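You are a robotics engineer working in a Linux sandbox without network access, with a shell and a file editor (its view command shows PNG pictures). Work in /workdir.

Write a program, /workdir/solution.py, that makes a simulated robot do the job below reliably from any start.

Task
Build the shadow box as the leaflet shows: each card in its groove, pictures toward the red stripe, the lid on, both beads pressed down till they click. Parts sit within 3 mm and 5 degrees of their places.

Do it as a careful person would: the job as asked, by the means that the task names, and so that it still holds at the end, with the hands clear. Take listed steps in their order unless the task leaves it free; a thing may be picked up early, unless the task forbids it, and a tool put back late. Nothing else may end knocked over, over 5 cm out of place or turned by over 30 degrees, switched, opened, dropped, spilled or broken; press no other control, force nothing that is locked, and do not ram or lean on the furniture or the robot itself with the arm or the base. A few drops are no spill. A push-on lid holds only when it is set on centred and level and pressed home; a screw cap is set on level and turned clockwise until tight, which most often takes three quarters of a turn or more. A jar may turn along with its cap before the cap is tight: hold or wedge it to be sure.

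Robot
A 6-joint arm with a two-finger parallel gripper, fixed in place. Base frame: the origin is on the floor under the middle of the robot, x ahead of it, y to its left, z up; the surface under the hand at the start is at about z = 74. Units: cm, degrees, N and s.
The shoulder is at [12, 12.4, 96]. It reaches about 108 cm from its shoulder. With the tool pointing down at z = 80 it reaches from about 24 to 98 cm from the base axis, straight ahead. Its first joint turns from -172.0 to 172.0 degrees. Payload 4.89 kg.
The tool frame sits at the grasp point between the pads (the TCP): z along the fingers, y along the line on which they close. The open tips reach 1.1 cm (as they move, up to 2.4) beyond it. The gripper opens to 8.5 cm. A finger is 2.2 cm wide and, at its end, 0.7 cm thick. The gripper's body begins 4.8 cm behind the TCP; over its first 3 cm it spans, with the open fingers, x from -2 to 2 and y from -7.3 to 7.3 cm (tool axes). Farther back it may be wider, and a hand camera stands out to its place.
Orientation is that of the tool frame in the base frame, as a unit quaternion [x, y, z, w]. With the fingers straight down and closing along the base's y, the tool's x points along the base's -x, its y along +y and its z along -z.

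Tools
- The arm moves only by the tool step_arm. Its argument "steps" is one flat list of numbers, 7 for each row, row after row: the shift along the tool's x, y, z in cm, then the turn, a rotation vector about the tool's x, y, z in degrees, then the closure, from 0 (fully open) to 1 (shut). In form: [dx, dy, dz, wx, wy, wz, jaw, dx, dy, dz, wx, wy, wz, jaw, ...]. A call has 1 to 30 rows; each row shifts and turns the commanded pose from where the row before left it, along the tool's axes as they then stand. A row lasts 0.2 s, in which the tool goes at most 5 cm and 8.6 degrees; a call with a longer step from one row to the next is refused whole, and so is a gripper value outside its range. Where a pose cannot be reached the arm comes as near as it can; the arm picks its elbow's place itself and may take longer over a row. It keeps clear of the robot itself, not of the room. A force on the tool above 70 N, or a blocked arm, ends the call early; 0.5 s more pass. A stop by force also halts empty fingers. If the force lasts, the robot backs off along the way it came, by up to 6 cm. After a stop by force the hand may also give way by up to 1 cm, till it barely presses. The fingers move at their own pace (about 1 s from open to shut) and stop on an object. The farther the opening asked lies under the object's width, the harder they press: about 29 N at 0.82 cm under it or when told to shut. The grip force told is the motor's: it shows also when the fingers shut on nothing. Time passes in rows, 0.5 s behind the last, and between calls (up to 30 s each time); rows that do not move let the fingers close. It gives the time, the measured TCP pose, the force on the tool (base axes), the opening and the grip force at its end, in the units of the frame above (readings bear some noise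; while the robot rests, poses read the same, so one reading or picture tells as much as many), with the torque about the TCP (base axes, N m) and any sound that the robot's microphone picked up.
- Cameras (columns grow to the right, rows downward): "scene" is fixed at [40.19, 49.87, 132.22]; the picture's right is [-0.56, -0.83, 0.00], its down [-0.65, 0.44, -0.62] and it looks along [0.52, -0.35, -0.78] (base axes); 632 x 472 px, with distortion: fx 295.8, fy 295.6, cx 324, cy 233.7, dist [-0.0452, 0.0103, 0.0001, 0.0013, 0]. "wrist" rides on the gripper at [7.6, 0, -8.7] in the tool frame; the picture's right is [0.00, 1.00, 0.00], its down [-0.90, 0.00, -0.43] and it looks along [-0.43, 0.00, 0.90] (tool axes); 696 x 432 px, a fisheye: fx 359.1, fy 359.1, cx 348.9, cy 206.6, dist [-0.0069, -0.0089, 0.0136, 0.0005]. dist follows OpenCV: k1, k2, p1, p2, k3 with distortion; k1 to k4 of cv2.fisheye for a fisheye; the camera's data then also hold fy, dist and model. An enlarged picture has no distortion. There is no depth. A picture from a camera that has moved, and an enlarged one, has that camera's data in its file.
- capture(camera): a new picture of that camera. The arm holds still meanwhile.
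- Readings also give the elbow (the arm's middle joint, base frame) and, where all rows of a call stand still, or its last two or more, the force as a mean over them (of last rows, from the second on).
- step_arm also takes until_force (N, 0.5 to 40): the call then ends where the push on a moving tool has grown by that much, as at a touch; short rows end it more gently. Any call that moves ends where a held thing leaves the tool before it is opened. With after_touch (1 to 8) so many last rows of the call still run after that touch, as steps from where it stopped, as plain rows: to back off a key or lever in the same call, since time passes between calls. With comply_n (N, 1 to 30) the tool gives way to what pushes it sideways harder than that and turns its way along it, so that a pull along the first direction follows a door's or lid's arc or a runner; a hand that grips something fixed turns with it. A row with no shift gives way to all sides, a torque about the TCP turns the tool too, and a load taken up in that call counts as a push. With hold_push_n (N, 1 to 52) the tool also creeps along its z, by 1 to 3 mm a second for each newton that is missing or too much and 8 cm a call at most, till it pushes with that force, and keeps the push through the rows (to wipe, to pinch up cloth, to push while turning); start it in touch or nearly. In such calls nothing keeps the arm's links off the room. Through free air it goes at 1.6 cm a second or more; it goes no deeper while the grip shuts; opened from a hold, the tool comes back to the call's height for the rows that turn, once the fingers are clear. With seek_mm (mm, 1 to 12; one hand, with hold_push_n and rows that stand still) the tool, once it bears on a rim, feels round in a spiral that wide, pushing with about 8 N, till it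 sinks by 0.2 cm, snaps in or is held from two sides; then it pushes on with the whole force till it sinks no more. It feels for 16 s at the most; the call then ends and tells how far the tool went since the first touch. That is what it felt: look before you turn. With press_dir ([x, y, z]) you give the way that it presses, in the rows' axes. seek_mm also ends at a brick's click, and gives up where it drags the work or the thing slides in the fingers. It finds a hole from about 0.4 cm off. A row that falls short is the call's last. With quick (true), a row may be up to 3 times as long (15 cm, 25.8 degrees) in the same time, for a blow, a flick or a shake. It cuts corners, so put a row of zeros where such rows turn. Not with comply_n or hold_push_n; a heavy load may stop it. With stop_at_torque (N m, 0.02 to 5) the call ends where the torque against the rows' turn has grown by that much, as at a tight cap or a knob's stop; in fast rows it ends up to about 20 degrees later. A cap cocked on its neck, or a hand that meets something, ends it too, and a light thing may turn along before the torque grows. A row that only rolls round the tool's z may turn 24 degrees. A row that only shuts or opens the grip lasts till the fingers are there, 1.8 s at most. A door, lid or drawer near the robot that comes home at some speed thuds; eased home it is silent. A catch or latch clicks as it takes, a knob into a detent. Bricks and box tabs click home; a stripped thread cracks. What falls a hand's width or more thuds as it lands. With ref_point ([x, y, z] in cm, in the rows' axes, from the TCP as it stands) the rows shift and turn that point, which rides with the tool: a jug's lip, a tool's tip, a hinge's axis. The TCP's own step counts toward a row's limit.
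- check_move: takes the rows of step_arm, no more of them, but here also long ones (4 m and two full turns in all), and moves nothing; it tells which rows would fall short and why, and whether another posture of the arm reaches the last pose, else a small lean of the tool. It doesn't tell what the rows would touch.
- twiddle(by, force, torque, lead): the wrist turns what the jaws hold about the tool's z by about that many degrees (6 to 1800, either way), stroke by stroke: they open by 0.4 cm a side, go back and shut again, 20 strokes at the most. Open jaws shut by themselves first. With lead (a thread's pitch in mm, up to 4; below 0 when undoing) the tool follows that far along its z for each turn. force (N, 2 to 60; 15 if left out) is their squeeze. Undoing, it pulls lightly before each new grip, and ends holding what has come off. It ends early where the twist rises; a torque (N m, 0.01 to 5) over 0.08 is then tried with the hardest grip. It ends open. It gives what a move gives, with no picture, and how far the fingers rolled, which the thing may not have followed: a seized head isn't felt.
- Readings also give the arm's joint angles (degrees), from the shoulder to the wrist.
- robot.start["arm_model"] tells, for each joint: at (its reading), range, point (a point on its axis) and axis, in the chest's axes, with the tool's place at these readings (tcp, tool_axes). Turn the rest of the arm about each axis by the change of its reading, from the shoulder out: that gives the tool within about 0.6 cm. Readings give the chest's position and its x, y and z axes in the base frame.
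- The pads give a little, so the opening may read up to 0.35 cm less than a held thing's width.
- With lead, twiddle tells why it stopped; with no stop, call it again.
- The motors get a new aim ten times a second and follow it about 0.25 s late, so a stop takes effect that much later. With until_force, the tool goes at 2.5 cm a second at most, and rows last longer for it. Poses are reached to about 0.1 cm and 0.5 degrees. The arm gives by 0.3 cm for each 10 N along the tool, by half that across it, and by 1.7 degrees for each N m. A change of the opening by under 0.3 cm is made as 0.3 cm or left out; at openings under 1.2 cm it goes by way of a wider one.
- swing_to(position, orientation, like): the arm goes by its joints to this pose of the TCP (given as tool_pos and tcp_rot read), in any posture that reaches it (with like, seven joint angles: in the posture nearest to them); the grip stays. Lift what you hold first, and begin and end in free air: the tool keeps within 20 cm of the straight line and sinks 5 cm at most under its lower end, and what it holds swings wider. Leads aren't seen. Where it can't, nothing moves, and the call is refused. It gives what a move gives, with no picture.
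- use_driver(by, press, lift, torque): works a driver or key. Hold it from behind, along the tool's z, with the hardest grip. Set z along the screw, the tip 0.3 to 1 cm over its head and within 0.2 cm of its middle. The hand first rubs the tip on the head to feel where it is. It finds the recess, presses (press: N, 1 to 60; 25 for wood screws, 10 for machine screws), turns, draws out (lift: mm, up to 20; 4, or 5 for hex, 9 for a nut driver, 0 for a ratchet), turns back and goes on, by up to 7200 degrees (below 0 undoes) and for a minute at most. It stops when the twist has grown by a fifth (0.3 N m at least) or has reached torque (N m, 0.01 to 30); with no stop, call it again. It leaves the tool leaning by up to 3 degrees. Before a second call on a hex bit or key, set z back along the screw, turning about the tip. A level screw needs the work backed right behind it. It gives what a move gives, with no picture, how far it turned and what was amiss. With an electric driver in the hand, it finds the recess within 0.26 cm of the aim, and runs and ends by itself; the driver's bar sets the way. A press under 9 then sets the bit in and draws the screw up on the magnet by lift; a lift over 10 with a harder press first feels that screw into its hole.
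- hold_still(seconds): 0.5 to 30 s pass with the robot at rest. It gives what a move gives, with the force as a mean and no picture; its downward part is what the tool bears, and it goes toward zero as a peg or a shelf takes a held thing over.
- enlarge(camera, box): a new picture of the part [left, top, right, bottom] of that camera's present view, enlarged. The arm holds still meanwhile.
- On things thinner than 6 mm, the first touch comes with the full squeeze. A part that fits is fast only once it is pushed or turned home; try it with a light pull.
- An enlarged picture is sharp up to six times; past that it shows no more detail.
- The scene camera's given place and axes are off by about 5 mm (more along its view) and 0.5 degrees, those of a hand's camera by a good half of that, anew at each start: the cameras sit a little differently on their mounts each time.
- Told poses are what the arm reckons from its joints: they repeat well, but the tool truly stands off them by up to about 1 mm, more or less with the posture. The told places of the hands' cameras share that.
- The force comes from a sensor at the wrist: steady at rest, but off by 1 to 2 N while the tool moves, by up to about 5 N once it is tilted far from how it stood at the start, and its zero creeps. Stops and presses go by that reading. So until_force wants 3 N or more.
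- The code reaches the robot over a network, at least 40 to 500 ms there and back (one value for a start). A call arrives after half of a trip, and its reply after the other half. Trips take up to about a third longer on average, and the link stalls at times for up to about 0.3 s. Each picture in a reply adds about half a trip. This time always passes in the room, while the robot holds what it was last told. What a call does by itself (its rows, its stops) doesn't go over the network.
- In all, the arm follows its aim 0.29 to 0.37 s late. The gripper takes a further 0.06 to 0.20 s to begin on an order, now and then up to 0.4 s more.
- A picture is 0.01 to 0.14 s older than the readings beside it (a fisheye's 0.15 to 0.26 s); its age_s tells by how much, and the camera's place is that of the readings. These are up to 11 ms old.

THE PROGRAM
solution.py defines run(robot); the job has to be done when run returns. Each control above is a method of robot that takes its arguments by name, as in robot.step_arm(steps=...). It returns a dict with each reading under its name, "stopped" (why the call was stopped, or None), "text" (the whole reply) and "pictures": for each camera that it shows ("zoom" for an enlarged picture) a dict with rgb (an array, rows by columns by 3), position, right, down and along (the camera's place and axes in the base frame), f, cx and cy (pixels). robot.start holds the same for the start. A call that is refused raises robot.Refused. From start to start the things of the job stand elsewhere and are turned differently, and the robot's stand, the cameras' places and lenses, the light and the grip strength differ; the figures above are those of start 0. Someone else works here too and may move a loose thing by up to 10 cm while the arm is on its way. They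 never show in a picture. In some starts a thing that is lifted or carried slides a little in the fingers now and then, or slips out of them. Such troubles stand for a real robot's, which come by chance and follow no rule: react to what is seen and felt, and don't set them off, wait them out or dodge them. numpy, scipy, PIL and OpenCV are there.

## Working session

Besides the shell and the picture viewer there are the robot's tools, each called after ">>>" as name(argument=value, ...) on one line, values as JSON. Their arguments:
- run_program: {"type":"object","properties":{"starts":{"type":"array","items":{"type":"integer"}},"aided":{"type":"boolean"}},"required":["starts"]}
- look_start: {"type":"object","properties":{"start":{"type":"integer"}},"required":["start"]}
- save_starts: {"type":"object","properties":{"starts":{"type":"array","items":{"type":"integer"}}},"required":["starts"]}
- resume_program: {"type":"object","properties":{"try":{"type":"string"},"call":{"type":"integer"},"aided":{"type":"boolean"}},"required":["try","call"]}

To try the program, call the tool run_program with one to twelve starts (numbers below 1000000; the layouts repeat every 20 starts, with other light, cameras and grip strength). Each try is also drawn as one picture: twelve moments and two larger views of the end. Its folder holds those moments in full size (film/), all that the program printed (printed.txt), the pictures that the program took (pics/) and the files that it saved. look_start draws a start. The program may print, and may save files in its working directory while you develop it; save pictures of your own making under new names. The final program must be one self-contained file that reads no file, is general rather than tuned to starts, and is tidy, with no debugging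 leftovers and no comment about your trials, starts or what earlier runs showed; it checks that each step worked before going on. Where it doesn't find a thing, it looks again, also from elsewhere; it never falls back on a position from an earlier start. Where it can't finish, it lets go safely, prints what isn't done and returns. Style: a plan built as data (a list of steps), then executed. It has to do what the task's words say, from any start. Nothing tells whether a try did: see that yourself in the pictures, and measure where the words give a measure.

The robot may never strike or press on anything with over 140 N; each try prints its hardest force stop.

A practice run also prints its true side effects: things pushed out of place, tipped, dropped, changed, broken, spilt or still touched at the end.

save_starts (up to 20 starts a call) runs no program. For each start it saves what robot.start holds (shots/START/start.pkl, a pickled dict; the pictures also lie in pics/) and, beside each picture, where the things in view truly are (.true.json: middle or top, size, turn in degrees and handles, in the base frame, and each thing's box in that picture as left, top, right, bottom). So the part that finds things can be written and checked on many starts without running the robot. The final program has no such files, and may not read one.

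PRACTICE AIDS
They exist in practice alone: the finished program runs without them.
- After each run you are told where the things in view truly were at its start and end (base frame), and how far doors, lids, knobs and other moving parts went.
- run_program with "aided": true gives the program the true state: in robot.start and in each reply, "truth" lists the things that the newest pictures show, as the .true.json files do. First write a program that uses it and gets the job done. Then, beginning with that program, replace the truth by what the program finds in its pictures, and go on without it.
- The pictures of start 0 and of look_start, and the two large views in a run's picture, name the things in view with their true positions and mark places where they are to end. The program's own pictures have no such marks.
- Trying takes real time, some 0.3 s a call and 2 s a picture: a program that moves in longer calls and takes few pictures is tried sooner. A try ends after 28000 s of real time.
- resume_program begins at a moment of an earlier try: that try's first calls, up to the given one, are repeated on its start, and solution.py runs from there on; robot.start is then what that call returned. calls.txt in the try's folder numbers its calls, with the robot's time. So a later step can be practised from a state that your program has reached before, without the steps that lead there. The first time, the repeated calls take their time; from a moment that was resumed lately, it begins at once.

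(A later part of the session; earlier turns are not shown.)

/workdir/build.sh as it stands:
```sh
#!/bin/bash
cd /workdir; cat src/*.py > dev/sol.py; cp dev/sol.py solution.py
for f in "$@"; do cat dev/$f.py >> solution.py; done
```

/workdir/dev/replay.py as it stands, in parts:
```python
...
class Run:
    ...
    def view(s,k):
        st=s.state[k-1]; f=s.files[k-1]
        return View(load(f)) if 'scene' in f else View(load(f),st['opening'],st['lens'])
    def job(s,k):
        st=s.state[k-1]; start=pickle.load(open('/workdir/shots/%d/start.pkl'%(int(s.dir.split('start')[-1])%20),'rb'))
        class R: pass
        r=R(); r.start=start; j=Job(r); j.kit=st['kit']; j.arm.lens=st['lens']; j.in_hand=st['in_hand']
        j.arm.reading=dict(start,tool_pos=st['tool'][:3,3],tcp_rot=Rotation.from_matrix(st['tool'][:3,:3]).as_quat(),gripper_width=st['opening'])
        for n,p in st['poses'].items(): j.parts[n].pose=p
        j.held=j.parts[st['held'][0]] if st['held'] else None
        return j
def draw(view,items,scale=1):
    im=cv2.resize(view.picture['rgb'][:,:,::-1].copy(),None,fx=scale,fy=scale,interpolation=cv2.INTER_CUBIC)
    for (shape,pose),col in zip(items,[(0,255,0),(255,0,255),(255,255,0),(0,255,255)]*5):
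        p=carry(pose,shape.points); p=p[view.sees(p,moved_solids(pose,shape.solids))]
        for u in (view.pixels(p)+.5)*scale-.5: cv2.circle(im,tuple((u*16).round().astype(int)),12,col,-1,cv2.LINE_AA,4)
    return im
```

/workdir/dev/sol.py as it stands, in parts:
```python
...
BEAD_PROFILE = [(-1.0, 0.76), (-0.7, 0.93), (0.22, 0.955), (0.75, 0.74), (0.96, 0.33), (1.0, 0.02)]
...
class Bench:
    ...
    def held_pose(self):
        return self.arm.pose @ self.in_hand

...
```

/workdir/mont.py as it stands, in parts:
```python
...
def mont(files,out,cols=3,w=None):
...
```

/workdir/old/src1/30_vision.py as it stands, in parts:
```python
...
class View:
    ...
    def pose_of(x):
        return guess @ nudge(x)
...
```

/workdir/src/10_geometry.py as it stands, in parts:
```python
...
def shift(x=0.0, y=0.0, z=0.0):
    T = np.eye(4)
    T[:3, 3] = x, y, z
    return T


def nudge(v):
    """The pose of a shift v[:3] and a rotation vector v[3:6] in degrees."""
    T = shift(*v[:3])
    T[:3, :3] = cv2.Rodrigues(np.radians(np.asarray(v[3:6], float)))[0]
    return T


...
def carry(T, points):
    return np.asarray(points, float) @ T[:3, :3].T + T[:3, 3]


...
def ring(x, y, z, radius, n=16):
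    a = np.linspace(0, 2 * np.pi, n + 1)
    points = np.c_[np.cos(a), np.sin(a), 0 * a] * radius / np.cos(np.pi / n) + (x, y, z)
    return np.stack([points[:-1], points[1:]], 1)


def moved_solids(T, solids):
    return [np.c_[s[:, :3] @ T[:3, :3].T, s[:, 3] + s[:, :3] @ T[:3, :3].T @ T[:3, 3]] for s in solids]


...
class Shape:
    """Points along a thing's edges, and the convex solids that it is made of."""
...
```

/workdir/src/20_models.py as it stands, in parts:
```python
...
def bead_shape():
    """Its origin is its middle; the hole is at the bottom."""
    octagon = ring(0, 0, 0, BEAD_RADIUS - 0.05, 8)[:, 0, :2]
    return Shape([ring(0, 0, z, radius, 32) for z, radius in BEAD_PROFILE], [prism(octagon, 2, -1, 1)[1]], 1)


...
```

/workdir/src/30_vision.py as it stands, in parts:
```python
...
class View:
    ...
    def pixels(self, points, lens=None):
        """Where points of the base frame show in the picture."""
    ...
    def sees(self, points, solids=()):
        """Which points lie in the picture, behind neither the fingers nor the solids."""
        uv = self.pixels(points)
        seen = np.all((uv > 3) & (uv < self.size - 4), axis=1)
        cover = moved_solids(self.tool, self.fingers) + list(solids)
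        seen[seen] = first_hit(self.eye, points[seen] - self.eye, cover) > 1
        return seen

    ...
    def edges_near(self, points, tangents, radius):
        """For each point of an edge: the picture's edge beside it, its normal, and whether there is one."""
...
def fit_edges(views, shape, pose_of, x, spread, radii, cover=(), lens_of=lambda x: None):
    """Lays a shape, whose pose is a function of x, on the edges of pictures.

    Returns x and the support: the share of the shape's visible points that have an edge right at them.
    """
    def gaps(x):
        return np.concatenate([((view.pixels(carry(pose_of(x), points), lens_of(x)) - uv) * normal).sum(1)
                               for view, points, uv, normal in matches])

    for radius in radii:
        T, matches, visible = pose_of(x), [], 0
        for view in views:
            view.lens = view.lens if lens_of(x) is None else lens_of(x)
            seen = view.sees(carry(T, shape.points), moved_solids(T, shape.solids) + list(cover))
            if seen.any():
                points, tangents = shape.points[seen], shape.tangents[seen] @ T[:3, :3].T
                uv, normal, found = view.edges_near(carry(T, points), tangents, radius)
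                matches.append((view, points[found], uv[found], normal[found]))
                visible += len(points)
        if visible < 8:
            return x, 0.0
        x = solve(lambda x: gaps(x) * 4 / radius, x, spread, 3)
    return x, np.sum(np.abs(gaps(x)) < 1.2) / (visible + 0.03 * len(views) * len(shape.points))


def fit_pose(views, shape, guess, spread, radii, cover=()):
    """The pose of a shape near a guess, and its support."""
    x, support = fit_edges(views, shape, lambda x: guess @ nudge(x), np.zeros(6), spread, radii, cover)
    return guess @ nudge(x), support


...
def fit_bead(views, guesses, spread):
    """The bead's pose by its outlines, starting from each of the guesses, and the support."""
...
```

View /tmp/m.png

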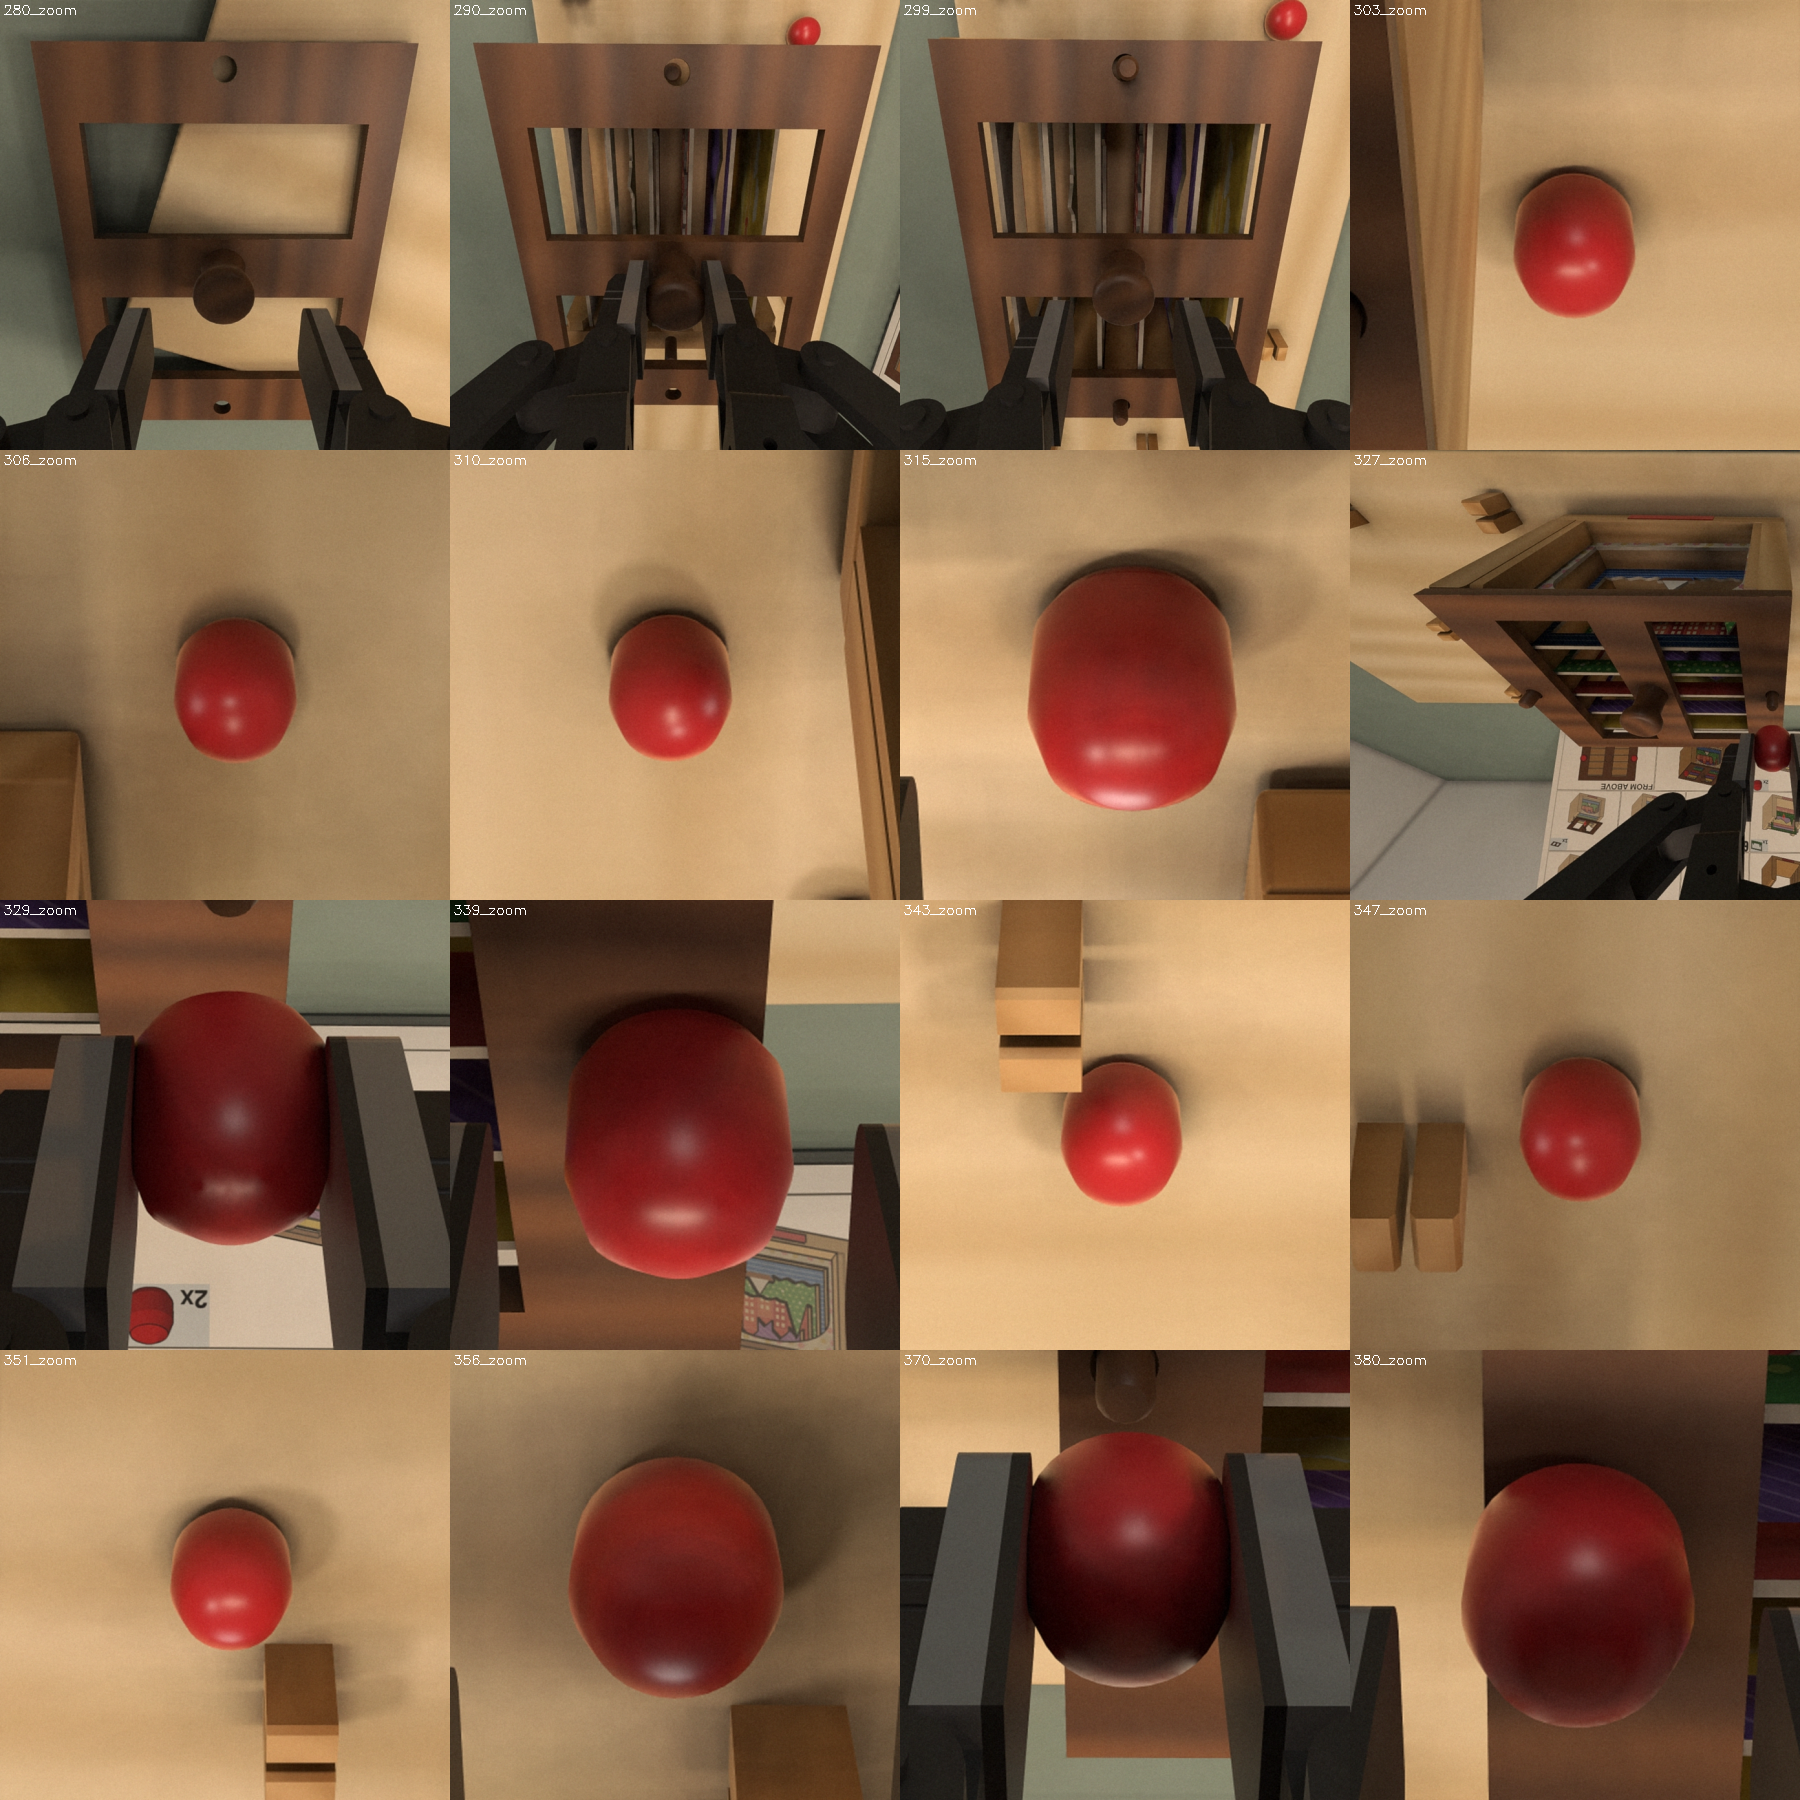

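```bash
cd /workdir && python - <<'E'
s=open('src/10_geometry.py').read()
s=s.rstrip('\n')+'''

    def outline(self, view, pose):
        return self


class RoundShape(Shape):
    """A convex thing without edges: what a view shows of it is its outline."""

    def outline(self, view, pose):
        uv = view.pixels(carry(pose, self.points)).astype(np.float32)
        hull = self.points[cv2.convexHull(uv, returnPoints=False)[:, 0]]
        return Shape([np.stack([hull, np.roll(hull, -1, axis=0)], 1)], [], 0.1)


'''
open('src/10_geometry.py','w').write(s)
s=open('src/20_models.py').read()
s=s.replace("return Shape([ring(0, 0, z, radius, 32)","return RoundShape([ring(0, 0, z, radius, 32)")
open('src/20_models.py','w').write(s)
s=open('src/30_vision.py').read()
s=s.replace('''        T, matches, visible = pose_of(x), [], 0
''','''        T, matches, visible = pose_of(x), [], 0.0
''').replace('''            seen = view.sees(carry(T, shape.points), moved_solids(T, shape.solids) + list(cover))
            if seen.any():
                points, tangents = shape.points[seen], shape.tangents[seen] @ T[:3, :3].T
''','''            edges = shape.outline(view, T)
            seen = view.sees(carry(T, edges.points), moved_solids(T, edges.solids) + list(cover))
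            visible += seen.sum() + 0.03 * len(seen)
            if seen.any():
                points, tangents = edges.points[seen], edges.tangents[seen] @ T[:3, :3].T
''').replace('''                visible += len(points)
        if visible < 8:
''','''        if sum(len(points) for _, points, _, _ in matches) < 6:
''').replace("(visible + 0.03 * len(views) * len(shape.points))","visible")
open('src/30_vision.py','w').write(s)
E
./build.sh; cd dev; cat > t_prof.py <<'E'
from replay import *
import sol
from mont import mont
from scipy.optimize import least_squares
r=Run('013_start0')
ks=[51,52,53,54,56,57,58,59,60,61,63,64]
views=[r.view(k) for k in ks]
for v in views: v.fingers=[] if v.picture['f']>0 else v.fingers
K=r.state[50]['kit']
def G(p): return K@shift(*p)
# approximate poses in the kit frame of picture 51
guess=[G((8.85,9.5,1))]*4+[r.job(56).held_pose(),G((-0.02,7.34,13.4))]+[G((5.35,16.4,1))]*4+[r.job(63).held_pose(),G((0,-7.3,13.4))]
def shape(P): return RoundShape([ring(0,0,z,rr,48) for z,rr in P],[],1)
P=np.array(BEAD_PROFILE); poses=[]
for v,g in zip(views,guess):
    p,_=fit_bead([v],[g],[.3,.3,.01,.01,.01,.01]); poses.append(p)
for rad in(16,10,6,4,3,3):
    S=shape(P); M=[]
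    for v,p in zip(views,poses):
        o=S.outline(v,p); uv,n,f=v.edges_near(carry(p,o.points),o.tangents@p[:3,:3].T,rad)
        n=n*np.sign(((uv-v.pixels(p[:3,3]))*n).sum(1))[:,None]; M.append((uv[f],n[f]))
    def res(x):
        Q=P+x[:12].reshape(6,2); pts=np.vstack([ring(0,0,z,rr,48).mean(1) for z,rr in Q]); out=[x[:12]*3,[x[0]*300]]
        for v,p,(uv,n),d in zip(views,poses,M,x[12:].reshape(-1,6)):
            px=v.pixels(carry(p@nudge(d),pts)); out+=[(px@n.T).max(0)-(uv*n).sum(1),d*[3,3,40,3,3,3]]
        return np.concatenate(out)
    x=least_squares(res,np.zeros(12+6*len(views)),loss='cauchy',f_scale=rad/4,max_nfev=12).x
    P=P+x[:12].reshape(6,2); poses=[p@nudge(d) for p,d in zip(poses,x[12:].reshape(-1,6))]
    print(rad,np.round(P,3).tolist())
S=shape(P); ims=[]
for v,p in zip(views,poses):
    q,sup=fit_pose([v],S,p,[.1,.1,.1,1,1,1],(3,2)); print((inv(K)@p)[:3,3],round(sup,2),end=' | ')
    ims.append(draw(v,[(S.outline(v,p),p)]))
mont([ims[i] for i in (0,3,4,5,9,10)],'/tmp/m.png',3,600)
E
python t_prof.py
```

```text
16 [[-1.0, 0.797], [-0.728, 0.964], [0.209, 0.984], [0.724, 0.808], [1.079, 0.289], [1.0, 0.02]]
10 [[-1.0, 0.791], [-0.719, 0.968], [0.196, 0.99], [0.744, 0.812], [1.044, 0.364], [1.0, 0.02]]
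6 [[-0.999, 0.794], [-0.718, 0.971], [0.196, 0.992], [0.751, 0.809], [1.028, 0.384], [1.0, 0.02]]
4 [[-0.999, 0.797], [-0.716, 0.974], [0.195, 0.994], [0.753, 0.808], [1.02, 0.395], [1.0, 0.02]]
3 [[-0.998, 0.797], [-0.712, 0.975], [0.186, 0.995], [0.755, 0.808], [1.019, 0.398], [1.0, 0.02]]
3 [[-0.997, 0.798], [-0.711, 0.975], [0.184, 0.995], [0.753, 0.81], [1.019, 0.399], [1.0, 0.02]]
[8.95 9.53 1.04] 0.92 | [8.92 9.4  0.92] 0.74 | [8.88 9.58 1.02] 0.85 | [8.9  9.5  1.11] 0.78 | [-0.21  7.35 16.35] 0.73 | [ 0.01  7.36 13.45] 0.85 | [ 5.44 16.44  0.99] 0.86 | [ 5.39 16.33  0.99] 0.79 | [ 5.32 16.41  1.  ] 0.83 | [ 5.38 16.41  1.06] 0.75 | [ 0.01 -7.22 16.39] 0.64 | [ 0.02 -7.26 13.27] 0.58 | 
```

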